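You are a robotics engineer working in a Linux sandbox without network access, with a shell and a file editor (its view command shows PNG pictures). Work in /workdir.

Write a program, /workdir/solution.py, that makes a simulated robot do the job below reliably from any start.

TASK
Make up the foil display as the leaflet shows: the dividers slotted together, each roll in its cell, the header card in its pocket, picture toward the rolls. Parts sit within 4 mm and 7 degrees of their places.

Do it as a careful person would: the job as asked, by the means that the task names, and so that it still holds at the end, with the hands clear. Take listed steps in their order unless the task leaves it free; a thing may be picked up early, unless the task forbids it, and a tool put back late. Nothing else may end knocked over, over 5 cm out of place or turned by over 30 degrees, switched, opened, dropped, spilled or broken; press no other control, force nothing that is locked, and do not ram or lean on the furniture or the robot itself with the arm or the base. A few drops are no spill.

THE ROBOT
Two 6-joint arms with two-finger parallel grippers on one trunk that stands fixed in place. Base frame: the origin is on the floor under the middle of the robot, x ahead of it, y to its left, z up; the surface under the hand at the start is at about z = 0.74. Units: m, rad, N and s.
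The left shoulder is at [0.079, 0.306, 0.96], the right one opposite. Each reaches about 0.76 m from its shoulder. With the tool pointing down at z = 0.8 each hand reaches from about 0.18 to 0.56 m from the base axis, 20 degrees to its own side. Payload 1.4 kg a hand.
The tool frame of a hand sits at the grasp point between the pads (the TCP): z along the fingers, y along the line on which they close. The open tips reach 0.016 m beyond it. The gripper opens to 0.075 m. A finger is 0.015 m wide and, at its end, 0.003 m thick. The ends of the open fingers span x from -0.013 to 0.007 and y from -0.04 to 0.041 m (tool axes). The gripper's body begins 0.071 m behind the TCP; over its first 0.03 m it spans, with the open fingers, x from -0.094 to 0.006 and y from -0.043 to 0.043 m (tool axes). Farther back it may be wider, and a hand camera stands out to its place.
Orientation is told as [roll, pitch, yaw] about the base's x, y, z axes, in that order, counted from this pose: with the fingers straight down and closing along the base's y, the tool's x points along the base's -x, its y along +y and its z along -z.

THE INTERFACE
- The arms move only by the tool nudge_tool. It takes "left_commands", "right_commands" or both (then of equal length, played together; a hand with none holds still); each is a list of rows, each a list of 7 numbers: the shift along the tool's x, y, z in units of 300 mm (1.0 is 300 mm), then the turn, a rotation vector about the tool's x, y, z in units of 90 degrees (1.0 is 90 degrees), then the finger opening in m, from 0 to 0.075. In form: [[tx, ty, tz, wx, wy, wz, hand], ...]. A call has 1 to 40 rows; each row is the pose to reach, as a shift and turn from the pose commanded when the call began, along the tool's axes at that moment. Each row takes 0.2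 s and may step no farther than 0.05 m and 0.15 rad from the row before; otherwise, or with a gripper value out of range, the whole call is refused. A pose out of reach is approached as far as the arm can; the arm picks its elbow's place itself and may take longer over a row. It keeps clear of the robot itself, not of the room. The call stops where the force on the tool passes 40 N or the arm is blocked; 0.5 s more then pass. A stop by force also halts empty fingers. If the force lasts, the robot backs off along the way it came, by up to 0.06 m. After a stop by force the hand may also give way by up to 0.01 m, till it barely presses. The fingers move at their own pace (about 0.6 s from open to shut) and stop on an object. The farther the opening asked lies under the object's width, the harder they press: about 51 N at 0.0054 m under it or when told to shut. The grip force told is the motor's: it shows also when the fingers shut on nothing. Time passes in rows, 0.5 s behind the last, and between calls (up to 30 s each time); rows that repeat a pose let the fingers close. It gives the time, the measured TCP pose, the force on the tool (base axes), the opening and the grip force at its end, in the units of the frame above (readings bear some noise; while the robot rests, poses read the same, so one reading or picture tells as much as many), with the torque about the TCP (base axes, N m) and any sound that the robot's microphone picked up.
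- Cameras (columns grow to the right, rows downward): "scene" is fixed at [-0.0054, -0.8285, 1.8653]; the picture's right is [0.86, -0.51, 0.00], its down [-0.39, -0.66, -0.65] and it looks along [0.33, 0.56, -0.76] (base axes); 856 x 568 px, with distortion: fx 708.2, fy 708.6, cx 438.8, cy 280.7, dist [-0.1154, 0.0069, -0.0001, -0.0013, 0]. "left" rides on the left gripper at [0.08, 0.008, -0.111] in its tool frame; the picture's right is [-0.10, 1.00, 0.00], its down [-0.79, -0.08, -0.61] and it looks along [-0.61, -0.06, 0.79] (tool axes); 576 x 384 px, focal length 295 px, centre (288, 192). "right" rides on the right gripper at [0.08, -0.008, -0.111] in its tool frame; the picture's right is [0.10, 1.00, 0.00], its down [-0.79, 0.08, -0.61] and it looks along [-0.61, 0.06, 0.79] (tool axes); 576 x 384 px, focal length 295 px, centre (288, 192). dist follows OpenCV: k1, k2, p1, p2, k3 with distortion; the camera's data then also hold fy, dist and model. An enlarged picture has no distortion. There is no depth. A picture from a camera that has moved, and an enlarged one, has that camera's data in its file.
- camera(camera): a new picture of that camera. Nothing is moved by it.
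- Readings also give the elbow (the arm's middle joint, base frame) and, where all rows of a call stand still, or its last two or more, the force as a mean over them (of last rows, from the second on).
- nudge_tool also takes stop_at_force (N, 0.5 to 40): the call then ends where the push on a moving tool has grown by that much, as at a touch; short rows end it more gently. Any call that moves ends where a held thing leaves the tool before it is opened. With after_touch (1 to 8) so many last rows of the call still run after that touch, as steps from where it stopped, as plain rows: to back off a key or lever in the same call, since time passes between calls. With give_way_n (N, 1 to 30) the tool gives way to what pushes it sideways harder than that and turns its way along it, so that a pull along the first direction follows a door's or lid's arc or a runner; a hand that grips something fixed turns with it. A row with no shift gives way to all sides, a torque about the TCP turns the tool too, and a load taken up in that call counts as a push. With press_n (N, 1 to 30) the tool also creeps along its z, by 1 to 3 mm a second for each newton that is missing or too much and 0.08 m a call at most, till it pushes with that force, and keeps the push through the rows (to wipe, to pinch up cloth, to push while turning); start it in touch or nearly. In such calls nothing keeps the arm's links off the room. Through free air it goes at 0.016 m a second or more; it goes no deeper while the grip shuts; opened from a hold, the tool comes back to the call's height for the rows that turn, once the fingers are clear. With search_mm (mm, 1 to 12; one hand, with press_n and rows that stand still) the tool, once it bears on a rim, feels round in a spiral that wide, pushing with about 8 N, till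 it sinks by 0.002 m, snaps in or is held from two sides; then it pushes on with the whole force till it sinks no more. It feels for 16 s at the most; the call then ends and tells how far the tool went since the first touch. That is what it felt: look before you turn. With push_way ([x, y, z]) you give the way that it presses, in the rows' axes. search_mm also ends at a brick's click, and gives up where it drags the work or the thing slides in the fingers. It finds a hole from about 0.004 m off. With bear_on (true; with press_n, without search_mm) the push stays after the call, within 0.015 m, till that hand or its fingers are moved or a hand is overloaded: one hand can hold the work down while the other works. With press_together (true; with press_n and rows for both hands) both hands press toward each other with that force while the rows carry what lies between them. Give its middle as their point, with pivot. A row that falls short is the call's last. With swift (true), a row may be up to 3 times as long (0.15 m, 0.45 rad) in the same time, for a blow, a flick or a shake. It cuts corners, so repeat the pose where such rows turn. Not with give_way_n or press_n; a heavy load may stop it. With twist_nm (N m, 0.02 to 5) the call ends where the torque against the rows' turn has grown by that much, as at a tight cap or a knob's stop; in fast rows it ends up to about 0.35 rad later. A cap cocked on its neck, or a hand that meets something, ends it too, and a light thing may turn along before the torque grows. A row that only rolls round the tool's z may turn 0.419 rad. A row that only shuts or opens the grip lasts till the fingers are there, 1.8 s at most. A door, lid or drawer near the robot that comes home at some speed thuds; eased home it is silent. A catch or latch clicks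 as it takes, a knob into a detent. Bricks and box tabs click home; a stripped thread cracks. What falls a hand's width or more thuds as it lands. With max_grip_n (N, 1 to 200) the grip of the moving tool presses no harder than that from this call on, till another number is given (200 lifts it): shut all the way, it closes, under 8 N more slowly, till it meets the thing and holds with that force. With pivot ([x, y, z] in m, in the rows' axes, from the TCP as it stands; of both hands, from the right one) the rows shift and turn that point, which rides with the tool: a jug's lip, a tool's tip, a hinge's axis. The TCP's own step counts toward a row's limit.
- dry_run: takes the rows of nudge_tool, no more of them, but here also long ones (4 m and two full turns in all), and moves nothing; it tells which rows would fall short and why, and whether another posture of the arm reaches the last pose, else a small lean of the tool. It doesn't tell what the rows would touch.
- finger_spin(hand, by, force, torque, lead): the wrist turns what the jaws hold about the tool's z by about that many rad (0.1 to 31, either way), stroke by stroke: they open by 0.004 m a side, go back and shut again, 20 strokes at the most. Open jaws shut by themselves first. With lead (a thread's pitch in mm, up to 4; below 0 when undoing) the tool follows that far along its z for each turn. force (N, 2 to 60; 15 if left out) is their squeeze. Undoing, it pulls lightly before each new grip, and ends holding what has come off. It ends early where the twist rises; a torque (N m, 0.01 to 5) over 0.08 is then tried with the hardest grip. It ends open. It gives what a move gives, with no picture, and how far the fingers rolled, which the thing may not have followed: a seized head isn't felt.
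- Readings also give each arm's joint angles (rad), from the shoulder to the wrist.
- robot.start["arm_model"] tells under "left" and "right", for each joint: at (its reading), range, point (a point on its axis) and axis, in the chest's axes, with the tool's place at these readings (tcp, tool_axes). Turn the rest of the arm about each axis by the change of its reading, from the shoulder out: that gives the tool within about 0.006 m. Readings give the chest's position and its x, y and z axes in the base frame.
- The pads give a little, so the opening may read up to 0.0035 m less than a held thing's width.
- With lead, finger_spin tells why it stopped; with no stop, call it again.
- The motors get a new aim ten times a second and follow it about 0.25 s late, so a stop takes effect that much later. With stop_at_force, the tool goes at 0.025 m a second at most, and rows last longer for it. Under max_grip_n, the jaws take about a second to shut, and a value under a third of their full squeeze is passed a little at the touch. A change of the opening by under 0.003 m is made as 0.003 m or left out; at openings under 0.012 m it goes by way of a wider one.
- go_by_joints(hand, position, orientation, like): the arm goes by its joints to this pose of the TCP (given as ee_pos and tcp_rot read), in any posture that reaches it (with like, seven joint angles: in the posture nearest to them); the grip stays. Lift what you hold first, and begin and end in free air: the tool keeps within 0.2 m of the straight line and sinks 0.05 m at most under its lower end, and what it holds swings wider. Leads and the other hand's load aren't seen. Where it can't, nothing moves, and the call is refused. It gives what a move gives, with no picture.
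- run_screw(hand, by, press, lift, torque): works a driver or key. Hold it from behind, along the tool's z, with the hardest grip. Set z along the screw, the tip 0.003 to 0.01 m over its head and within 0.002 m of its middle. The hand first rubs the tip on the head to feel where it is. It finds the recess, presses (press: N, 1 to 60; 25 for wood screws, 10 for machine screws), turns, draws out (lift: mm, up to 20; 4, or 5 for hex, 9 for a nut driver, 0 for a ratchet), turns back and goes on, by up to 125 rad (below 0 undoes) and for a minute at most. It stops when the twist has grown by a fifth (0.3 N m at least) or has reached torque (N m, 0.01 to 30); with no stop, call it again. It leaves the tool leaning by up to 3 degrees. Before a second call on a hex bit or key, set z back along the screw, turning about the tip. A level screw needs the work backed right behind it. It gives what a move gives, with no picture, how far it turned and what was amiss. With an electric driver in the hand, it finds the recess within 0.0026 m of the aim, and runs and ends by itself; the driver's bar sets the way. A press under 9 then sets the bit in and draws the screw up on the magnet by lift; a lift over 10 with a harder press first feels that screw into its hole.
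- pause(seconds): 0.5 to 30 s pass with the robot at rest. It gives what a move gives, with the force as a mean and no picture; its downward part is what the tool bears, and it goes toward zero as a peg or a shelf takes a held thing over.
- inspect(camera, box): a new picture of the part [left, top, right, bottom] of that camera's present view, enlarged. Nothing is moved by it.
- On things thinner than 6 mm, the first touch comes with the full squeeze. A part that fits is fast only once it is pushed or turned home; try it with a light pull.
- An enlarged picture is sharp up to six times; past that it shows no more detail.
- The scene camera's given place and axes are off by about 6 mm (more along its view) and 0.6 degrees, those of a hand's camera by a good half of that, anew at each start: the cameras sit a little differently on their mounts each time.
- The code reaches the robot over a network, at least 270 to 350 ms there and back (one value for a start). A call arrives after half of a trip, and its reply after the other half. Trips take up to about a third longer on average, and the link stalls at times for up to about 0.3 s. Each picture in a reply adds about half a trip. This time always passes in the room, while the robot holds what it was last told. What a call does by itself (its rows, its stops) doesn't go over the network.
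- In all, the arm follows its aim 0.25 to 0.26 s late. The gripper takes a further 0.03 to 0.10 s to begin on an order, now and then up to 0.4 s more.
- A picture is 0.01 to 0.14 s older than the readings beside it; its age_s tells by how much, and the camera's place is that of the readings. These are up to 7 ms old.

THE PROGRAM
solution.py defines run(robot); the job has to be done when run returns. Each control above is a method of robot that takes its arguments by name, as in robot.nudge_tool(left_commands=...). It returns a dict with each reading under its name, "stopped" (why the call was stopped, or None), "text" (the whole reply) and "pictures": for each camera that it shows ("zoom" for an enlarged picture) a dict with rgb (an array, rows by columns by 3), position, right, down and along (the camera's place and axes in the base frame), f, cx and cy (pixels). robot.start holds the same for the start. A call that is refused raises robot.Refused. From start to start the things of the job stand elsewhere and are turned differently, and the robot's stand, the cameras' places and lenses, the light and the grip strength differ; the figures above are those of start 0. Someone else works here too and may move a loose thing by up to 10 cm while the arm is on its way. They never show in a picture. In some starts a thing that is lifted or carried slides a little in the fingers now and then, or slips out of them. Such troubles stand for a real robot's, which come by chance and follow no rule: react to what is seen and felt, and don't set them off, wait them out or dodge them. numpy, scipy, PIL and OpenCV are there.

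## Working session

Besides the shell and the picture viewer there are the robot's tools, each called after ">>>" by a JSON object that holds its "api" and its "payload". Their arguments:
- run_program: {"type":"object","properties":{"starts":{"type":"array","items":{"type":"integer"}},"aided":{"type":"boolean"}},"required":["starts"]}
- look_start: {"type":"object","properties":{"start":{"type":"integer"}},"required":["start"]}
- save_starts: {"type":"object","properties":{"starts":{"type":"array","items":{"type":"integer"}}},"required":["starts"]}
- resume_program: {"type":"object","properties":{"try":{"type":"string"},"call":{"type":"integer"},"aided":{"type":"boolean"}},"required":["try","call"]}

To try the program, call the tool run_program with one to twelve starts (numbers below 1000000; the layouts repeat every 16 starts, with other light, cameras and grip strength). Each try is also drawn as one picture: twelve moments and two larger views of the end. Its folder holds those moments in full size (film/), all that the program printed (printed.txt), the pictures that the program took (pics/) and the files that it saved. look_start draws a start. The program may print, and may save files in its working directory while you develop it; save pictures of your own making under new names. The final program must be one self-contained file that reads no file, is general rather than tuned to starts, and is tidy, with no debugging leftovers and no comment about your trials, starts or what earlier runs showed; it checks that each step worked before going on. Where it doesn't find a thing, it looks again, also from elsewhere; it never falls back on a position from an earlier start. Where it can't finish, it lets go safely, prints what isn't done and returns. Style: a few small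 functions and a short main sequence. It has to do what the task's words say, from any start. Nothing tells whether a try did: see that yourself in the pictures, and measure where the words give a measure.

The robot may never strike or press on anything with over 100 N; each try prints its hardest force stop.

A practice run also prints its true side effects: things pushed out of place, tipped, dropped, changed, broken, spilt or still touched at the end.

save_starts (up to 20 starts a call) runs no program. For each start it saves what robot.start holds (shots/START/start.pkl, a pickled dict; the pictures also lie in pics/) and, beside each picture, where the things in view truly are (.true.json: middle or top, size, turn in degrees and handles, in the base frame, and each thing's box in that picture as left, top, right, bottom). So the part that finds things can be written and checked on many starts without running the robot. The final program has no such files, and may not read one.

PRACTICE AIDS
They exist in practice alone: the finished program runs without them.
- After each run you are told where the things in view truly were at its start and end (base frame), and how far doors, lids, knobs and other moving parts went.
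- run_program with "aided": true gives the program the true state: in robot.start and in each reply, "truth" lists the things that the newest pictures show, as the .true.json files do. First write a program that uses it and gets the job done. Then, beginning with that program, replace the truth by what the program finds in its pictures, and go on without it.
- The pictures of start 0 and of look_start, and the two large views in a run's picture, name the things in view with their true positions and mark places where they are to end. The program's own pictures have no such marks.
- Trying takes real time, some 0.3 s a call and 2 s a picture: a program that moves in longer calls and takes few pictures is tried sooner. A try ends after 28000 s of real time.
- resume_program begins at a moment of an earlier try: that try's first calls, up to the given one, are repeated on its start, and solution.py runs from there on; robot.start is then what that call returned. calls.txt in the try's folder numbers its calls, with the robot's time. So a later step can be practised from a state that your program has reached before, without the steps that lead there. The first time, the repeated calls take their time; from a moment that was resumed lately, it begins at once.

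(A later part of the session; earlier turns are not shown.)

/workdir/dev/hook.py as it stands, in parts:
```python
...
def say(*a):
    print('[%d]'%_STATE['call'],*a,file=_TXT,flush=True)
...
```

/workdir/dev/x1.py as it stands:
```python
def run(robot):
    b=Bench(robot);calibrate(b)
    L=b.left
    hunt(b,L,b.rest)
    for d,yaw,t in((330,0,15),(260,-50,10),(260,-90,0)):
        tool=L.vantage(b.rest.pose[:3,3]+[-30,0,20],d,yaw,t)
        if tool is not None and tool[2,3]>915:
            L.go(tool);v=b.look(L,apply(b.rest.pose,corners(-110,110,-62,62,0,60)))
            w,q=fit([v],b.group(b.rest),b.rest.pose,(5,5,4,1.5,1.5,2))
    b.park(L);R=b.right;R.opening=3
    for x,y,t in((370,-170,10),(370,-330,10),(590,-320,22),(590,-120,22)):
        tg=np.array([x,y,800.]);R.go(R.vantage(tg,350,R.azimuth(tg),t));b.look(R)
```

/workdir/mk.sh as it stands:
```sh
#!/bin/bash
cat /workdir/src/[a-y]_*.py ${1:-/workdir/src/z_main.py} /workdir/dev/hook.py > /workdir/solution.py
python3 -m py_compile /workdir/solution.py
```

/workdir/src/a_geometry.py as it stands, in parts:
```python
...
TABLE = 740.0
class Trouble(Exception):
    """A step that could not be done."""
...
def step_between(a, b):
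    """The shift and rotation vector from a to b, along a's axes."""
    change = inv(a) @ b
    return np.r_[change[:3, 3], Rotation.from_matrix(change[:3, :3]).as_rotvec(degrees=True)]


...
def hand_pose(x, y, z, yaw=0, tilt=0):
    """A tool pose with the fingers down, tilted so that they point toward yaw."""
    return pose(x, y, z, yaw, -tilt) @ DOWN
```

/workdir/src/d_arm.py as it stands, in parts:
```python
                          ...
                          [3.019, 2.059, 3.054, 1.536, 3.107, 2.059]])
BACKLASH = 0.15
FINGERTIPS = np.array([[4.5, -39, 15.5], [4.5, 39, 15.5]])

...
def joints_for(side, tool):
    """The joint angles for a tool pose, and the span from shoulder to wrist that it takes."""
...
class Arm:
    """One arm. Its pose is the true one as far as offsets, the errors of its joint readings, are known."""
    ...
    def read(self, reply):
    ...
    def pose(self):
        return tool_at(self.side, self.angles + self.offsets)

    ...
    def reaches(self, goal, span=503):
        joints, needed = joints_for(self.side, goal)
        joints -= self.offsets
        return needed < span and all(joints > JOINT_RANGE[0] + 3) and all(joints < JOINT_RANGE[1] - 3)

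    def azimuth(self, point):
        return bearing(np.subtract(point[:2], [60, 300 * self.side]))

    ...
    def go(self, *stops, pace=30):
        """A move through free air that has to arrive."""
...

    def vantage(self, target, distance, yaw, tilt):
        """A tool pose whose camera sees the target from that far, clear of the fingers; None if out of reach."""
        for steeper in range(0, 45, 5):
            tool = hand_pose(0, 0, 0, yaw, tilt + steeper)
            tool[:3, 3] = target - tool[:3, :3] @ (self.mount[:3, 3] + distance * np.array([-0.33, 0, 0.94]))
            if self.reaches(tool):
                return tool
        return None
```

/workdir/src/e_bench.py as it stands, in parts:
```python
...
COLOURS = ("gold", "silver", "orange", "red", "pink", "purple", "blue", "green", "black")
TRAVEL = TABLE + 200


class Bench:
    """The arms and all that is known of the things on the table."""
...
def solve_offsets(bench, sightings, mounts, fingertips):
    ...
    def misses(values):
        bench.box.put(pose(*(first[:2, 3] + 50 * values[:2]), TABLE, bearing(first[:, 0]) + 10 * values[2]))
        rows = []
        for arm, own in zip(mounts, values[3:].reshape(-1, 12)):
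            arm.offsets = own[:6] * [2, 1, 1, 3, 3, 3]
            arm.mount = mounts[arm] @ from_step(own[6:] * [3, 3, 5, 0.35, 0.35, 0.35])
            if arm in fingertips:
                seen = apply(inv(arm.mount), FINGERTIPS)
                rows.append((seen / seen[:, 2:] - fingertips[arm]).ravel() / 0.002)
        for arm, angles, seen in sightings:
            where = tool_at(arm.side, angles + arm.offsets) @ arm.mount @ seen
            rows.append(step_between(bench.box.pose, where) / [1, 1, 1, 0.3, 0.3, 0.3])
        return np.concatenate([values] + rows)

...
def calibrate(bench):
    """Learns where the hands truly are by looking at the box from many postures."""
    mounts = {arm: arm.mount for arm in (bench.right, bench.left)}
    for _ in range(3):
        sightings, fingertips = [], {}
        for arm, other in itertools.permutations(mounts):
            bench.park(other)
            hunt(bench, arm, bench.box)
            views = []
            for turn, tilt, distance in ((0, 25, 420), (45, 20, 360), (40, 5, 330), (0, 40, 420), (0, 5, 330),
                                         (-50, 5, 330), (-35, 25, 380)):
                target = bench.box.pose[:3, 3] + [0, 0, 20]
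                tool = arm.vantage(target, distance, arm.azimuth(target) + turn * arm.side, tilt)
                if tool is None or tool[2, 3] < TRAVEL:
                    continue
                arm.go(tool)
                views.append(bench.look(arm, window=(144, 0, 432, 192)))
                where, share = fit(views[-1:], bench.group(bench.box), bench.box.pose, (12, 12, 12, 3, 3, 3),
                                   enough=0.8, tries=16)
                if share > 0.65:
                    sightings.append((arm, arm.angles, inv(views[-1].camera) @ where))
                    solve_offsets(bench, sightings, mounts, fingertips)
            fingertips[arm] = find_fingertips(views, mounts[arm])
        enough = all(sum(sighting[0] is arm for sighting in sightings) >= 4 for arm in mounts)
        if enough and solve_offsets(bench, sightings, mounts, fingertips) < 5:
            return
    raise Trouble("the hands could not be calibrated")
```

>>> {"api": "run_program", "payload": {"starts": [14], "aided": true}}

```text
start 14: the program ran to its end; ended at 93 s after 62 calls; force stops 0; side effects: none; picture: runs/012_start14/film.png
truly, at the start (base frame, m): display box middle [0.578, 0.012, 0.762], turned -117.0 degrees; slotted divider middle [0.418, 0.285, 0.766], turned -119.0 degrees; slotted divider middle [0.458, 0.263, 0.766], turned -119.0 degrees; slotted divider middle [0.497, 0.241, 0.766], turned -119.0 degrees; slotted divider middle [0.536, 0.22, 0.766], turned -119.0 degrees; header card middle [0.574, 0.199, 0.821], turned -119.0 degrees; gold foil roll middle [0.532, -0.343, 0.772], turned -117.0 degrees; silver foil roll middle [0.367, -0.155, 0.772], turned -114.0 degrees; orange foil roll middle [0.705, -0.119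, 0.772], turned -86.0 degrees; red foil roll middle [0.365, -0.244, 0.772], turned -95.0 degrees; pink foil roll middle [0.645, -0.141, 0.772], turned -74.0 degrees; purple foil roll middle [0.609, -0.244, 0.772], turned -91.0 degrees; blue foil roll middle [0.47, -0.252, 0.772], turned -62.0 degrees; green foil roll middle [0.672, -0.286, 0.772], turned -96.0 degrees; black foil roll middle [0.518, -0.175, 0.772], turned -105.0 degrees; slotted rest middle [0.497, 0.241, 0.749], turned -119.0 degrees
truly, at the end (base frame, m): display box middle [0.578, 0.012, 0.762], turned -117.0 degrees; slotted divider middle [0.418, 0.285, 0.766], turned -119.0 degrees; slotted divider middle [0.458, 0.263, 0.766], turned -119.0 degrees; slotted divider middle [0.497, 0.241, 0.766], turned -119.0 degrees; slotted divider middle [0.536, 0.22, 0.766], turned -119.0 degrees; header card middle [0.574, 0.199, 0.821], turned -119.0 degrees; gold foil roll middle [0.532, -0.343, 0.772], turned -117.0 degrees; silver foil roll middle [0.367, -0.155, 0.772], turned -114.0 degrees; orange foil roll middle [0.705, -0.119, 0.772], turned -86.0 degrees; red foil roll middle [0.365, -0.244, 0.772], turned -95.0 degrees; pink foil roll middle [0.645, -0.141, 0.772], turned -74.0 degrees; purple foil roll middle [0.609, -0.244, 0.772], turned -91.0 degrees; blue foil roll middle [0.47, -0.252, 0.772], turned -62.0 degrees; green foil roll middle [0.672, -0.286, 0.772], turned -96.0 degrees; black foil roll middle [0.518, -0.175, 0.772], turned -105.0 degrees; slotted rest middle [0.497, 0.241, 0.749], turned -119.0 degrees
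Traceback (most recent call last):
  File "solution.py", line 723, in run
    try: _run(_Robot(robot))
         ~~~~^^^^^^^^^^^^^^^
  File "solution.py", line 668, in run
    b=Bench(robot);calibrate(b)
                   ~~~~~~~~~^^^
  File "solution.py", line 665, in calibrate
    raise Trouble("the hands could not be calibrated")
<run_path>.Trouble: the hands could not be calibrated
```

```bash
cd /workdir; cat $(ls -d runs/* | tail -1)/log.txt
```

```text
[3] search box 0 0.77 [556. -26.] -27
[3] fit box [0] q 0.80 moved [  7.6  12.  -25.4  -4.3   2.8  -0.6] 0.3s
[3] fit box [0] q 0.44 moved [ 11.4  -0.2 -16.2   2.5   4.7  -0.9] 0.3s
[6] fit box [1] q 0.91 moved [-6.4  5.  -2.1 -0.5  1.   0.3] 0.0s
[8] fit box [2] q 0.90 moved [ -6.9 -10.4 -10.7  -1.8   1.1  -0.1] 0.1s
[12] fit box [3] q 0.93 moved [ 1.  -6.1  2.4  1.2 -0.8 -0.5] 0.0s
[14] fit box [4] q 0.92 moved [-5.5  2.2 -0.6 -0.2 -1.4 -0.3] 0.0s
[17] search box 5 0.70 [604. -10.] -26
[17] fit box [5] q 0.70 moved [-7.9  2.4 17.7 -1.9 -4.5  2.1] 0.3s
[17] fit box [5] q 0.46 moved [ 5.   1.6  4.9 -5.8  0.7  2.9] 0.3s
[19] fit box [6] q 0.84 moved [-14.9  -1.   -6.5   0.1   1.5  -0.3] 0.3s
[21] fit box [7] q 0.90 moved [10.2  5.2  1.6  0.6 -1.5  1.1] 0.1s
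[24] search box 8 0.86 [604.  62.] -22
[24] fit box [8] q 0.81 moved [-3.1 -5.3  3.9  1.1 -1.2 -0.9] 0.0s
[24] fit box [8] q 0.45 moved [-0.6  3.9 -5.2 -1.4  4.8 -2.8] 0.3s
[27] fit box [9] q 0.91 moved [-10.5  -6.4  -3.7  -0.8   1.    0.1] 0.0s
[30] fit box [10] q 0.88 moved [ 3.8  3.6  3.5  0.1 -0.3 -0.4] 0.0s
[33] fit box [11] q 0.90 moved [ 3.8  6.   3.4  0.6 -0.6 -0.3] 0.0s
[37] search box 12 0.70 [608. -10.] -24
[37] fit box [12] q 0.74 moved [-11.2   2.5  18.4  -2.   -4.4   0.4] 0.3s
[37] fit box [12] q 0.45 moved [ 4.8  5.3  6.5 -6.1 -1.1  2.9] 0.3s
[39] fit box [13] q 0.84 moved [-15.9  -2.3  -7.8   0.2   1.5  -0.6] 0.1s
[41] fit box [14] q 0.91 moved [10.5  6.3  4.   0.5 -2.1  1.3] 0.1s
[44] search box 15 0.87 [592.  54.] -24
[44] fit box [15] q 0.79 moved [ 2.6  5.1 -4.5  0.4 -0.9  0. ] 0.3s
[44] fit box [15] q 0.53 moved [ 3.9  4.6  2.8 -0.9  0.7 -0.5] 0.3s
[47] fit box [16] q 0.91 moved [-8.2 -2.3  1.3 -0.6  0.8  0.1] 0.0s
[51] fit box [17] q 0.87 moved [ 4.2  4.5  5.   0.3 -0.4 -0.3] 0.0s
[54] fit box [18] q 0.90 moved [ 2.9  4.5  2.4  0.3 -0.2 -0.2] 0.0s
[58] search box 19 0.70 [608.  -6.] -22
[58] fit box [19] q 0.72 moved [-10.8  -0.6  17.   -2.   -4.2  -1.1] 0.3s
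[58] fit box [19] q 0.49 moved [ 1.9  5.   5.4 -6.   0.2 -0. ] 0.3s
[60] fit box [20] q 0.84 moved [-10.5  -2.7  -4.7   0.1   0.8  -0.8] 0.0s
[62] fit box [21] q 0.88 moved [ 5.2  2.6 -0.3  0.3 -0.6  0.5] 0.1s
[62] Traceback (most recent call last):
  File "solution.py", line 723, in run
    try: _run(_Robot(robot))
         ~~~~^^^^^^^^^^^^^^^
  File "solution.py", line 668, in run
    b=Bench(robot);calibrate(b)
                   ~~~~~~~~~^^^
  File "solution.py", line 665, in calibrate
    raise Trouble("the hands could not be calibrated")
<run_path>.Trouble: the hands could not be calibrated
```

```bash
cd /workdir; python3 - <<'E'
import re
p='src/d_arm.py';s=open(p).read()
i=s.index('    def vantage')
s=s[:i]+'''    def vantage(self, target, distance, yaw, tilt, lowest=TRAVEL):
        """A tool pose whose camera sees the target clear of the fingers, from that far or as reach allows."""
        for steeper, inward in itertools.product(range(0, 40, 4), (0, 0.5, 1)):
            tool = hand_pose(0, 0, 0, yaw + inward * (self.azimuth(target) - yaw), tilt + steeper)
            lens, sight = tool[:3, :3] @ self.mount[:3, 3], tool[:3, :3] @ [-0.33, 0, 0.94]
            tool[:3, 3] = target - lens - sight * max(distance, (target[2] - lens[2] - lowest) / sight[2])
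            if self.reaches(tool):
                return tool
        raise Trouble(f"the {self.name} camera cannot get to see the place")

'''
s=s.replace("itertools.product(range(0, 40, 4), (0, 0.5, 1))","itertools.product(range(0, 40, 4), (0,))")
s=s.replace('''        for steeper, inward in itertools.product(range(0, 40, 4), (0,)):
''','''        for inward, steeper in itertools.product((0, 0.5, 1), range(0, 44, 4)):
''')
s=s.replace("BACKLASH = 0.15","BACKLASH = 0.15\nTRAVEL = TABLE + 200")
open(p,'w').write(s)
p='src/e_bench.py';s=open(p).read()
s=s.replace("TRAVEL = TABLE + 200\n","")
s=s.replace('''                tool = arm.vantage(target, distance, arm.azimuth(target) + turn * arm.side, tilt)
                if tool is None or tool[2, 3] < TRAVEL:
                    continue
                arm.go(tool)
''','''                arm.go(arm.vantage(target, distance, arm.azimuth(target) + turn * arm.side, tilt))
''').replace("[2, 1, 1, 3, 3, 3]","[2, 2, 2, 4, 3, 3]")
open(p,'w').write(s)
E
sed -i 's/tool=L.vantage(b.rest.pose\[:3,3\]+\[-30,0,20\],d,yaw,t)/tool=L.vantage(b.rest.pose[:3,3]+[-30,0,20],d,yaw,t,925)/' dev/x1.py; ./mk.sh dev/x1.py
```

```text
(no output)
```

>>> {"api": "run_program", "payload": {"starts": [14,8,3], "aided": true}}

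```text
start 14: the program ran to its end; ended at 155 s after 108 calls; force stops 0; side effects: none; picture: runs/013_start14/film.png
truly, at the start (base frame, m): display box middle [0.578, 0.012, 0.762], turned -117.0 degrees; slotted divider middle [0.418, 0.285, 0.766], turned -119.0 degrees; slotted divider middle [0.458, 0.263, 0.766], turned -119.0 degrees; slotted divider middle [0.497, 0.241, 0.766], turned -119.0 degrees; slotted divider middle [0.536, 0.22, 0.766], turned -119.0 degrees; header card middle [0.574, 0.199, 0.821], turned -119.0 degrees; gold foil roll middle [0.532, -0.343, 0.772], turned -117.0 degrees; silver foil roll middle [0.367, -0.155, 0.772], turned -114.0 degrees; orange foil roll middle [0.705, -0.119, 0.772], turned -86.0 degrees; red foil roll middle [0.365, -0.244, 0.772], turned -95.0 degrees; pink foil roll middle [0.645, -0.141, 0.772], turned -74.0 degrees; purple foil roll middle [0.609, -0.244, 0.772], turned -91.0 degrees; blue foil roll middle [0.47, -0.252, 0.772], turned -62.0 degrees; green foil roll middle [0.672, -0.286, 0.772], turned -96.0 degrees; black foil roll middle [0.518, -0.175, 0.772], turned -105.0 degrees; slotted rest middle [0.497, 0.241, 0.749], turned -119.0 degrees
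truly, at the end (base frame, m): display box middle [0.578, 0.012, 0.762], turned -117.0 degrees; slotted divider middle [0.418, 0.285, 0.766], turned -119.0 degrees; slotted divider middle [0.458, 0.263, 0.766], turned -119.0 degrees; slotted divider middle [0.497, 0.241, 0.766], turned -119.0 degrees; slotted divider middle [0.536, 0.22, 0.766], turned -119.0 degrees; header card middle [0.574, 0.199, 0.821], turned -119.0 degrees; gold foil roll middle [0.532, -0.343, 0.772], turned -117.0 degrees; silver foil roll middle [0.367, -0.155, 0.772], turned -114.0 degrees; orange foil roll middle [0.705, -0.119, 0.772], turned -86.0 degrees; red foil roll middle [0.365, -0.244, 0.772], turned -95.0 degrees; pink foil roll middle [0.645, -0.141, 0.772], turned -74.0 degrees; purple foil roll middle [0.609, -0.244, 0.772], turned -91.0 degrees; blue foil roll middle [0.47, -0.252, 0.772], turned -62.0 degrees; green foil roll middle [0.672, -0.286, 0.772], turned -96.0 degrees; black foil roll middle [0.518, -0.175, 0.772], turned -105.0 degrees; slotted rest middle [0.497, 0.241, 0.749], turned -119.0 degrees

start 8: the program ran to its end; ended at 157 s after 112 calls; force stops 0; side effects: none; picture: runs/013_start8/film.png
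truly, at the start (base frame, m): display box middle [0.451, -0.009, 0.762], turned -104.0 degrees; slotted divider middle [0.281, 0.243, 0.766], turned -93.0 degrees; slotted divider middle [0.326, 0.24, 0.766], turned -93.0 degrees; slotted divider middle [0.371, 0.238, 0.766], turned -93.0 degrees; slotted divider middle [0.416, 0.235, 0.766], turned -93.0 degrees; header card middle [0.458, 0.232, 0.821], turned -93.0 degrees; gold foil roll middle [0.461, -0.341, 0.772], turned -80.0 degrees; silver foil roll middle [0.371, -0.135, 0.772], turned -93.0 degrees; orange foil roll middle [0.541, -0.222, 0.772], turned -111.0 degrees; red foil roll middle [0.34, -0.306, 0.772], turned -107.0 degrees; pink foil roll middle [0.548, -0.145, 0.772], turned -95.0 degrees; purple foil roll middle [0.473, -0.278, 0.772], turned -90.0 degrees; blue foil roll middle [0.296, -0.196, 0.772], turned -102.0 degrees; green foil roll middle [0.539, -0.323, 0.772], turned -118.0 degrees; black foil roll middle [0.426, -0.164, 0.772], turned -85.0 degrees; slotted rest middle [0.371, 0.238, 0.749], turned -93.0 degrees
truly, at the end (base frame, m): display box middle [0.451, -0.009, 0.762], turned -104.0 degrees; slotted divider middle [0.281, 0.243, 0.766], turned -93.0 degrees; slotted divider middle [0.326, 0.24, 0.766], turned -93.0 degrees; slotted divider middle [0.371, 0.238, 0.766], turned -93.0 degrees; slotted divider middle [0.416, 0.235, 0.766], turned -93.0 degrees; header card middle [0.458, 0.232, 0.821], turned -93.0 degrees; gold foil roll middle [0.461, -0.341, 0.772], turned -80.0 degrees; silver foil roll middle [0.371, -0.135, 0.772], turned -93.0 degrees; orange foil roll middle [0.541, -0.222, 0.772], turned -111.0 degrees; red foil roll middle [0.34, -0.306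, 0.772], turned -107.0 degrees; pink foil roll middle [0.548, -0.145, 0.772], turned -95.0 degrees; purple foil roll middle [0.473, -0.278, 0.772], turned -90.0 degrees; blue foil roll middle [0.296, -0.196, 0.772], turned -102.0 degrees; green foil roll middle [0.539, -0.323, 0.772], turned -118.0 degrees; black foil roll middle [0.426, -0.164, 0.772], turned -85.0 degrees; slotted rest middle [0.371, 0.238, 0.749], turned -93.0 degrees

start 3: the program ran to its end; ended at 126 s after 89 calls; force stops 0; side effects: none; picture: runs/013_start3/film.png
truly, at the start (base frame, m): display box middle [0.493, 0.035, 0.762], turned -63.0 degrees; slotted divider middle [0.455, 0.201, 0.766], turned -70.0 degrees; slotted divider middle [0.498, 0.216, 0.766], turned -70.0 degrees; slotted divider middle [0.54, 0.231, 0.766], turned -70.0 degrees; slotted divider middle [0.583, 0.246, 0.766], turned -70.0 degrees; header card middle [0.623, 0.26, 0.821], turned -70.0 degrees; gold foil roll middle [0.5, -0.251, 0.772], turned -115.0 degrees; silver foil roll middle [0.396, -0.11, 0.772], turned -94.0 degrees; orange foil roll middle [0.678, -0.136, 0.772], turned -95.0 degrees; red foil roll middle [0.416, -0.269, 0.772], turned -76.0 degrees; pink foil roll middle [0.601, -0.165, 0.772], turned -125.0 degrees; purple foil roll middle [0.529, -0.166, 0.772], turned -87.0 degrees; blue foil roll middle [0.414, -0.205, 0.772], turned -98.0 degrees; green foil roll middle [0.699, -0.232, 0.772], turned -110.0 degrees; black foil roll middle [0.46, -0.094, 0.772], turned -81.0 degrees; small letter t block middle [0.42, 0.59, 0.752], turned -98.0 degrees
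truly, at the end (base frame, m): display box middle [0.493, 0.035, 0.762], turned -63.0 degrees; slotted divider middle [0.455, 0.201, 0.766], turned -70.0 degrees; slotted divider middle [0.498, 0.216, 0.766], turned -70.0 degrees; slotted divider middle [0.54, 0.231, 0.766], turned -70.0 degrees; slotted divider middle [0.583, 0.246, 0.766], turned -70.0 degrees; header card middle [0.623, 0.26, 0.821], turned -70.0 degrees; gold foil roll middle [0.5, -0.251, 0.772], turned -115.0 degrees; silver foil roll middle [0.396, -0.11, 0.772], turned -94.0 degrees; orange foil roll middle [0.678, -0.136, 0.772], turned -95.0 degrees; red foil roll middle [0.416, -0.269, 0.772], turned -76.0 degrees; pink foil roll middle [0.601, -0.165, 0.772], turned -125.0 degrees; purple foil roll middle [0.529, -0.166, 0.772], turned -87.0 degrees; blue foil roll middle [0.414, -0.205, 0.772], turned -98.0 degrees; green foil roll middle [0.699, -0.232, 0.772], turned -110.0 degrees; black foil roll middle [0.46, -0.094, 0.772], turned -81.0 degrees; slotted rest middle [0.54, 0.231, 0.749], turned -70.0 degrees
Traceback (most recent call last):
  File "solution.py", line 721, in run
    try: _run(_Robot(robot))
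         ~~~~^^^^^^^^^^^^^^^
  File "solution.py", line 666, in run
    b=Bench(robot);calibrate(b)
                   ~~~~~~~~~^^^
  File "solution.py", line 652, in calibrate
    arm.go(arm.vantage(target, distance, arm.azimuth(target) + turn * arm.side, tilt))
    ~~~~~~^^^^^^^^^^^^^^^^^^^^^^^^^^^^^^^^^^^^^^^^^^^^^^^^^^^^^^^^^^^^^^^^^^^^^^^^^^^^
  File "solution.py", line 514, in go
    raise Trouble(f"the {self.name} hand is held up")
<run_path>.Trouble: the left hand is held up
```

```bash
cd /workdir; for d in runs/013_*; do echo $d; grep -v "fit box" $d/log.txt | cut -c1-200; done;  grep "fit box" runs/013_start14/log.txt
```

```text
runs/013_start14
[3] search box 0 0.77 [556. -26.] -27
[27] search box 8 0.70 [604. -10.] -26
[43] calib miss 6.9 n 14 0.3s box [586.1  40.3] -24.6
[43]     right [ 3.3  0.1 -0.1 -5.5  0.1 -0.7] mount [3.9 5.6 1.3] [-0.2 -0.8  0. ]
[43]     left [-3.3  1.3 -1.5  4.3  0.2 -4.2] mount [-5.   1.2  0.1] [-0.5 -0.4 -0.1]
[47] search box 16 0.89 [592.  42.] -26
[69] search box 24 0.70 [604. -10.] -26
[88] calib miss 4.5 n 14 0.3s box [589.9  48.3] -23.1
[88]     right [ 3.4  1.7 -3.2 -3.8  0.1 -1.6] mount [3.7 3.  2.8] [-0.5  0.2  0.2]
[88]     left [-4.1  1.2 -1.4  4.2  0.2 -3.7] mount [-5.7  0.9 -0.5] [-0.1 -0.3 -0. ]
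[90] search rest 32 0.74 [496. 272.] -26
[90] fit rest [32] q 0.83 moved [-1.6 -1.7  2.8 -0.1  0.1 -0.4] 0.1s
[90] fit rest [32] q 0.08 moved [-18.3 -12.9  10.7   0.4  -1.3   0.4] 0.8s
[93] fit rest [33] q 0.89 moved [-6.8 -0.4 -2.5 -0.3  0.7  0.6] 0.1s
[96] fit rest [34] q 0.86 moved [-2.9  1.  -2.5  0.4  0.1  1.1] 0.1s
[98] fit rest [35] q 0.88 moved [-4.8 -0.5 -3.7  0.3  0.2  1.4] 0.1s
runs/013_start3
[3] search box 0 0.90 [492.  34.] 24
[27] search box 8 0.83 [516.   2.] 30
[47] calib miss 5.0 n 14 0.3s box [494.1  48.3] 28.2
[47]     right [ 1.2  1.2 -2.2  0.3  0.  -1.6] mount [ 0.2 -0.9 -4.7] [ 0.7 -0.  -0. ]
[47]     left [-1.3  0.5 -0.7  3.2  2.2 -1. ] mount [ 0.5 -1.1 -2.6] [ 0.3 -0.2  0.1]
[51] search box 16 0.89 [500.  54.] 28
[74] search box 24 0.82 [516.   2.] 31
[89] Traceback (most recent call last):
  File "solution.py", line 721, in run
    try: _run(_Robot(robot))
         ~~~~^^^^^^^^^^^^^^^
  File "solution.py", line 666, in run
    b=Bench(robot);calibrate(b)
                   ~~~~~~~~~^^^
  File "solution.py", line 652, in calibrate
    arm.go(arm.vantage(target, distance, arm.azimuth(target) + turn * arm.side, tilt))
    ~~~~~~^^^^^^^^^^^^^^^^^^^^^^^^^^^^^^^^^^^^^^^^^^^^^^^^^^^^^^^^^^^^^^^^^^^^^^^^^^^^
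  File "solution.py", line 514, in go
    raise Trouble(f"the {self.name} hand is held up")
<run_path>.Trouble: the left hand is held up

runs/013_start8
[3] search box 0 0.62 [468. -10.] -16
[25] search box 8 0.77 [468. -54.] -18
[41] calib miss 5.4 n 14 0.3s box [449.3   3.1] -12.2
[41]     right [-0.3  1.2 -2.   1.5 -2.7 -1. ] mount [-6.1  3.   8.2] [ 0.1 -0.4 -0. ]
[41]     left [-2.6  0.6 -0.1  3.6  0.5  2. ] mount [-6.  -3.5  4.3] [-0.2  1.   0.3]
[46] search box 16 0.75 [456.   6.] -11
[71] search box 24 0.72 [468. -54.] -18
[90] calib miss 3.0 n 14 0.3s box [448.    1.8] -12.3
[90]     right [-0.   0.8 -1.3  1.5 -2.4 -0.7] mount [-6.2  2.4  7.9] [ 0.2 -0.2  0. ]
[90]     left [-2.1  0.6 -0.1  3.9  1.   2.4] mount [-6.3 -2.6  4.5] [-0.1  0.6  0.2]
[92] search rest 32 0.48 [412. 248.] -3
[92] fit rest [32] q 0.36 moved [-2.4  1.8 -0.9  0.9 -0.1  0.5] 0.6s
[92] fit rest [32] q 0.13 moved [ 8.4 -0.   9.5  0.4 -3.8  0.6] 0.7s
[94] search rest 33 0.61 [364. 252.] -3
[94] fit rest [33] q 0.88 moved [-2.2 -1.9  0.3  0.4  0.3  1. ] 0.1s
[94] fit rest [33] q 0.12 moved [ 4.6 -9.9 10.5  0.7 -1.7  1.6] 0.9s
[96] fit rest [34] q 0.89 moved [-7.9 -0.3 -1.5  0.3  0.8 -0.5] 0.1s
[99] fit rest [35] q 0.85 moved [-0.2 -2.7  0.  -0.1 -0.4  0.1] 0.1s
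[101] fit rest [36] q 0.90 moved [-3.8 -4.5 -1.2 -0.5 -0.   0.4] 0.1s
[3] fit box [0] q 0.81 moved [  8.1  11.9 -25.4  -4.3   2.8  -0.7] 0.0s
[3] fit box [0] q 0.45 moved [ 11.   -0.6 -15.8   2.3   4.7  -0.9] 0.5s
[6] fit box [1] q 0.91 moved [-6.2  7.3 -0.2 -0.3  1.   0.4] 0.0s
[9] fit box [2] q 0.95 moved [ 1.5 -0.2  5.8  0.8 -0.1  0.3] 0.1s
[12] fit box [3] q 0.89 moved [-2.6 -5.3 -1.2 -0.3  0.2 -0.4] 0.0s
[14] fit box [4] q 0.89 moved [ 5.  -3.5 -1.  -0.4 -0.3 -1.6] 0.0s
[18] fit box [5] q 0.92 moved [-1.  -1.   0.7  0.6 -0.   0.2] 0.0s
[22] fit box [6] q 0.88 moved [ -5.7 -11.4   3.9   0.6  -1.2  -0.6] 0.0s
[24] fit box [7] q 0.92 moved [ 2.3  2.9 -0.3  0.4 -0.2  0.4] 0.0s
[27] fit box [8] q 0.72 moved [-8.1  2.5 17.8 -2.  -4.2  2.8] 0.3s
[27] fit box [8] q 0.47 moved [ 5.1  2.   5.7 -6.2  0.9  3.4] 0.3s
[29] fit box [9] q 0.85 moved [-14.9  -0.9  -7.2   0.2   1.2  -0.4] 0.1s
[31] fit box [10] q 0.93 moved [ 6.5 -6.2  0.5 -0.5 -0.6 -0.3] 0.0s
[33] fit box [11] q 0.94 moved [ 0.6  1.1  1.8 -0.1 -0.4  0.7] 0.0s
[35] fit box [12] q 0.86 moved [ 6.1  3.5  7.6  0.8 -0.4  0.8] 0.3s
[39] fit box [13] q 0.82 moved [ 8.   0.1  5.6 -0.4 -1.  -0.3] 0.1s
[41] fit box [14] q 0.82 moved [10.1  1.5  0.2 -0.1 -1.1  1. ] 0.1s
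[43] fit box [15] q 0.88 moved [-2.8 -7.5  1.  -0.6 -0.4 -1.1] 0.0s
[47] fit box [16] q 0.81 moved [ 1.7  1.5 -2.   0.5 -0.7  2. ] 0.0s
[47] fit box [16] q 0.49 moved [-0.5  5.8  6.6 -1.1  1.3  1.3] 0.3s
[50] fit box [17] q 0.91 moved [-6.9 -3.2 -1.3 -0.6  0.7  0. ] 0.0s
[53] fit box [18] q 0.94 moved [-1.3  2.8  6.2  0.8  0.2  0.5] 0.1s
[56] fit box [19] q 0.89 moved [ 1.7 -5.4  1.  -0.3  0.2 -0.7] 0.1s
[58] fit box [20] q 0.87 moved [ 6.2 -1.2  1.1 -0.5 -0.4 -1.5] 0.0s
[62] fit box [21] q 0.93 moved [ 0.1 -0.7  1.6  0.8 -0.1  0. ] 0.0s
[64] fit box [22] q 0.88 moved [-2.8  1.2 -0.4  0.4 -0.1 -0.5] 0.0s
[66] fit box [23] q 0.92 moved [ 4.   0.5  5.3  1.3 -1.2 -0.8] 0.0s
[69] fit box [24] q 0.75 moved [-9.4  3.4 17.3 -2.  -4.2  2.1] 0.3s
[69] fit box [24] q 0.47 moved [ 5.7  3.2  5.2 -6.1  1.3  2.5] 0.3s
[72] fit box [25] q 0.85 moved [-6.1 -2.6 -4.1  0.   0.4 -0.4] 0.0s
[75] fit box [26] q 0.94 moved [ 2.2 -4.5  1.4 -0.2 -0.7 -0.1] 0.0s
[78] fit box [27] q 0.95 moved [-3.2  0.9 -0.4  0.1  0.1  0.5] 0.0s
[80] fit box [28] q 0.86 moved [-0.   4.7  0.5  0.2  0.4  1.1] 0.0s
[84] fit box [29] q 0.83 moved [ 0.2  1.8  0.8  0.  -0.1 -0.2] 0.1s
[86] fit box [30] q 0.82 moved [ 3.5 -4.6  0.9 -0.  -0.8  0.1] 0.0s
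[88] fit box [31] q 0.89 moved [-2.1 -5.2  1.4 -0.3 -0.6 -1.2] 0.0s
```

```bash
cd /workdir; cat >> dev/hook.py <<'E'
_follow=Arm.follow
def _fo(s,goals,**k):
    j0=s.joints.copy();o=_follow(s,goals,**k);m=step_between(goals[-1],s.pose)
    if norm(m[:3])>5 or norm(m[3:])>2 or _STATE.get('verbose'):
        j,sp=joints_for(s.side,goals[-1])
        say('  mv',s.name[0],len(goals),'to',goals[-1][:3,3],'miss',s.pose[:3,3]-goals[-1][:3,3],'dj',s.joints+s.offsets-j,'span %.0f'%sp,'F',np.array(_STATE['reply'][s.name+'_ft_force']),'w %.1f'%s.width,*(['j',j-s.offsets] if norm(m[:3])>8 else []))
    return o
Arm.follow=_fo
E
cat > dev/x2.py <<'E'
def run(robot):
    b=Bench(robot);calibrate(b)
E
sed -i 's/fingertips) < 5:/fingertips) < 8:/' src/e_bench.py; ./mk.sh dev/x2.py; tail -n 22 runs/013_start3/calls.txt | head -0;  grep -c . runs/013_start3/calls.txt
```

```text
89
```

>>> {"api": "run_program", "payload": {"starts": [3], "aided": true}}

```text
start 3: the program ran to its end; ended at 65 s after 46 calls; force stops 0; side effects: none; picture: runs/014_start3/film.png
truly, at the start (base frame, m): display box middle [0.493, 0.035, 0.762], turned -63.0 degrees; slotted divider middle [0.455, 0.201, 0.766], turned -70.0 degrees; slotted divider middle [0.498, 0.216, 0.766], turned -70.0 degrees; slotted divider middle [0.54, 0.231, 0.766], turned -70.0 degrees; slotted divider middle [0.583, 0.246, 0.766], turned -70.0 degrees; header card middle [0.623, 0.26, 0.821], turned -70.0 degrees; gold foil roll middle [0.5, -0.251, 0.772], turned -115.0 degrees; silver foil roll middle [0.396, -0.11, 0.772], turned -94.0 degrees; orange foil roll middle [0.678, -0.136, 0.772], turned -95.0 degrees; red foil roll middle [0.416, -0.269, 0.772], turned -76.0 degrees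; pink foil roll middle [0.601, -0.165, 0.772], turned -125.0 degrees; purple foil roll middle [0.529, -0.166, 0.772], turned -87.0 degrees; blue foil roll middle [0.414, -0.205, 0.772], turned -98.0 degrees; green foil roll middle [0.699, -0.232, 0.772], turned -110.0 degrees; black foil roll middle [0.46, -0.094, 0.772], turned -81.0 degrees; small letter t block middle [0.42, 0.59, 0.752], turned -98.0 degrees
truly, at the end (base frame, m): display box middle [0.493, 0.035, 0.762], turned -63.0 degrees; slotted divider middle [0.455, 0.201, 0.766], turned -70.0 degrees; slotted divider middle [0.498, 0.216, 0.766], turned -70.0 degrees; slotted divider middle [0.54, 0.231, 0.766], turned -70.0 degrees; slotted divider middle [0.583, 0.246, 0.766], turned -70.0 degrees; header card middle [0.623, 0.26, 0.821], turned -70.0 degrees; gold foil roll middle [0.5, -0.251, 0.772], turned -115.0 degrees; silver foil roll middle [0.396, -0.11, 0.772], turned -94.0 degrees; orange foil roll middle [0.678, -0.136, 0.772], turned -95.0 degrees; red foil roll middle [0.416, -0.269, 0.772], turned -76.0 degrees; pink foil roll middle [0.601, -0.165, 0.772], turned -125.0 degrees; purple foil roll middle [0.529, -0.166, 0.772], turned -87.0 degrees; blue foil roll middle [0.414, -0.205, 0.772], turned -98.0 degrees; green foil roll middle [0.699, -0.232, 0.772], turned -110.0 degrees; black foil roll middle [0.46, -0.094, 0.772], turned -81.0 degrees; slotted rest middle [0.54, 0.231, 0.749], turned -70.0 degrees
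```

```bash
cd /workdir; grep -v "fit box" runs/014_start3/log.txt | cut -c1-220
```

```text
[1]   mv l 4 to [270. 320. 990.] miss [-4.1  2.9  0.6] dj [-0.7 -0.1 -0.2  1.1 -0.4 -2. ] span 323 F [1.7 0.2 1. ] w 75.0
[3] search box 0 0.89 [492.  34.] 24
[4]   mv r 2 to [354.1 -63.5 986.2] miss [-9.5 -6.  -2.9] dj [ 0.2  0.5 -0.7  3.4 -0.3  0.5] span 395 F [1.6 1.5 0.7] w 75.0 j [38.9  9.5 93.8 51.7 90.6  1.2]
[5]   mv r 1 to [354.1 -63.5 986.2] miss [5.6 5.  1.5] dj [ 0.  -0.2  0.3 -2.2 -0.1  0.1] span 395 F [2.4 1.9 0.8] w 75.0
[7]   mv r 8 to [375.6  58.3 952.3] miss [13.4  9.8  9.8] dj [-0.1 -0.7 -0.2 -4.1  0.4 -2.3] span 487 F [-2.2 -2.9 -1.1] w 75.0 j [ 51.4  42.7  53.1  72.  109.7  57.6]
[10]   mv r 1 to [403.6  54.2 940. ] miss [-0.9 -5.8  0.6] dj [-0.2 -0.6  0.9  0.8  1.3  2.4] span 497 F [-3.2 -3.3 -0.4] w 75.0
[12]   mv r 8 to [314.3 -92.  940. ] miss [-8.5 -4.5  0. ] dj [ 1.4 -0.3 -0.9  3.7  3.2  3.8] span 269 F [1.1 1.4 0.2] w 75.0 j [ 39.8 -12.6 131.6  21.7  91.9   3.8]
[15]   mv r 5 to [427.9  -4.5 940. ] miss [ 7.2 13.6  7. ] dj [ 0.9 -1.3  1.3 -4.5  0.2 -0.6] span 479 F [-1.7 -1.5 -0.2] w 75.0 j [38.8 40.2 58.6 64.9 91.   3. ]
[16]   mv r 1 to [427.9  -4.5 940. ] miss [-6.1 -5.9  0.3] dj [-0.2  0.5 -1.2  3.   0.1 -0.6] span 479 F [-2.1 -1.8 -0.7] w 75.0 j [38.8 40.2 58.6 64.9 91.   3. ]
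[17]   mv r 1 to [427.9  -4.5 940. ] miss [-4.3 -3.7 -2.2] dj [-0.1  0.4 -0.4  1.7 -0.1 -0.5] span 479 F [1.3 2.6 0.3] w 75.0
[21]   mv r 3 to [450.5 -92.4 962.2] miss [-6.7 -2.7 -3.3] dj [ 0.1  0.8 -0.9  2.7  0.3 -1.4] span 450 F [2.5 0.9 0.3] w 75.0
[24]   mv l 9 to [ 360.4   76.5 1035.9] miss [ 4.6 -2.3  0.3] dj [-0.1 -0.   0.1 -1.3  0.   0.7] span 463 F [-1.1  1.2 -1.3] w 75.0
[25] search box 8 0.83 [516.   2.] 29
[26]   mv l 2 to [360.8  93.5 999.4] miss [-8.7  3.3 -3. ] dj [ 0.2  0.9 -1.   3.2 -0.   0.5] span 395 F [ 1.7 -0.9  0.3] w 75.0 j [34.6  6.8 93.9 54.3 90.5  1.1]
[27]   mv l 1 to [360.8  93.5 999.4] miss [ 4.  -4.   0.8] dj [ 0.  -0.5  0.8 -2.2  0.   0.2] span 395 F [ 2.5 -1.9  0.7] w 75.0
[29]   mv l 8 to [386.2  10.7 960.2] miss [10.7 -6.5  7.6] dj [-0.1 -0.9  0.2 -3.3 -0.  -1.6] span 463 F [-2.1  3.3 -0.8] w 75.0 j [ 44.2  32.4  66.7  67.3 104.6  57.4]
[32]   mv l 2 to [425.4  28.6 946.2] miss [ 3.1  1.3 -1. ] dj [-0.  -0.7  1.4 -1.3  1.8  2.5] span 486 F [-3.   2.7 -1.7] w 75.0
[35]   mv l 9 to [293.1 157.5 940. ] miss [-4.3  5.6  3.5] dj [-1.5  0.7 -2.6  4.7 -1.5 -0.5] span 234 F [ 0.9 -1.   0.8] w 75.0
[36]   mv l 1 to [293.1 157.5 940. ] miss [-2.3  0.1 -0.4] dj [-0.6 -0.4  0.2  0.3 -2.1 -1.8] span 234 F [ 0.7 -0.9  1.6] w 75.0
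[38]   mv l 6 to [439.5  73.2 950.8] miss [ 12.3 -12.4   5.6] dj [ 0.6 -1.3  1.  -4.7 -0.8 -1.7] span 488 F [-1.4  0.3 -0.5] w 75.0 j [32.1 42.2 52.3 73.5 88.2  1.7]
[39]   mv l 1 to [439.5  73.2 950.8] miss [-11.1   3.8   1.8] dj [ 0.2 -0.3  0.2  2.5  0.1 -0.1] span 488 F [-3.7  1.7 -1.3] w 75.0 j [32.1 42.2 52.3 73.5 88.2  1.7]
[40]   mv l 1 to [439.5  73.2 950.8] miss [-6.7  3.2 -0.5] dj [ 0.   0.3 -0.3  2.   0.3  0.4] span 488 F [-2.7  2.4  0.1] w 75.0
[42]   mv l 9 to [476.4 106.4 951. ] miss [-1.5  2.1  0.6] dj [-0.1  0.5 -1.   1.   1.   2.3] span 501 F [-4.1  1.6 -1.7] w 75.0
[44]   mv l 4 to [428.1 177.  964.9] miss [-7.3  6.2 -1.7] dj [ 0.2  0.6 -1.   3.1  2.2 -0.1] span 408 F [ 1.6 -0.8  0.8] w 75.0 j [ 16.4  15.7  90.8  53.8  68.9 -46.2]
[46] calib miss 4.5 n 14 0.3s box [495.   48.5] 28.3
[46]     right [ 1.   1.2 -2.  -0.1 -0.2 -1.7] mount [ 0.7 -0.3 -4.8] [ 0.5 -0.2 -0.1]
[46]     left [-1.3  0.7 -1.2  3.3  2.3 -0.9] mount [ 0.5 -1.4 -2.6] [ 0.3 -0.1  0.1]
```

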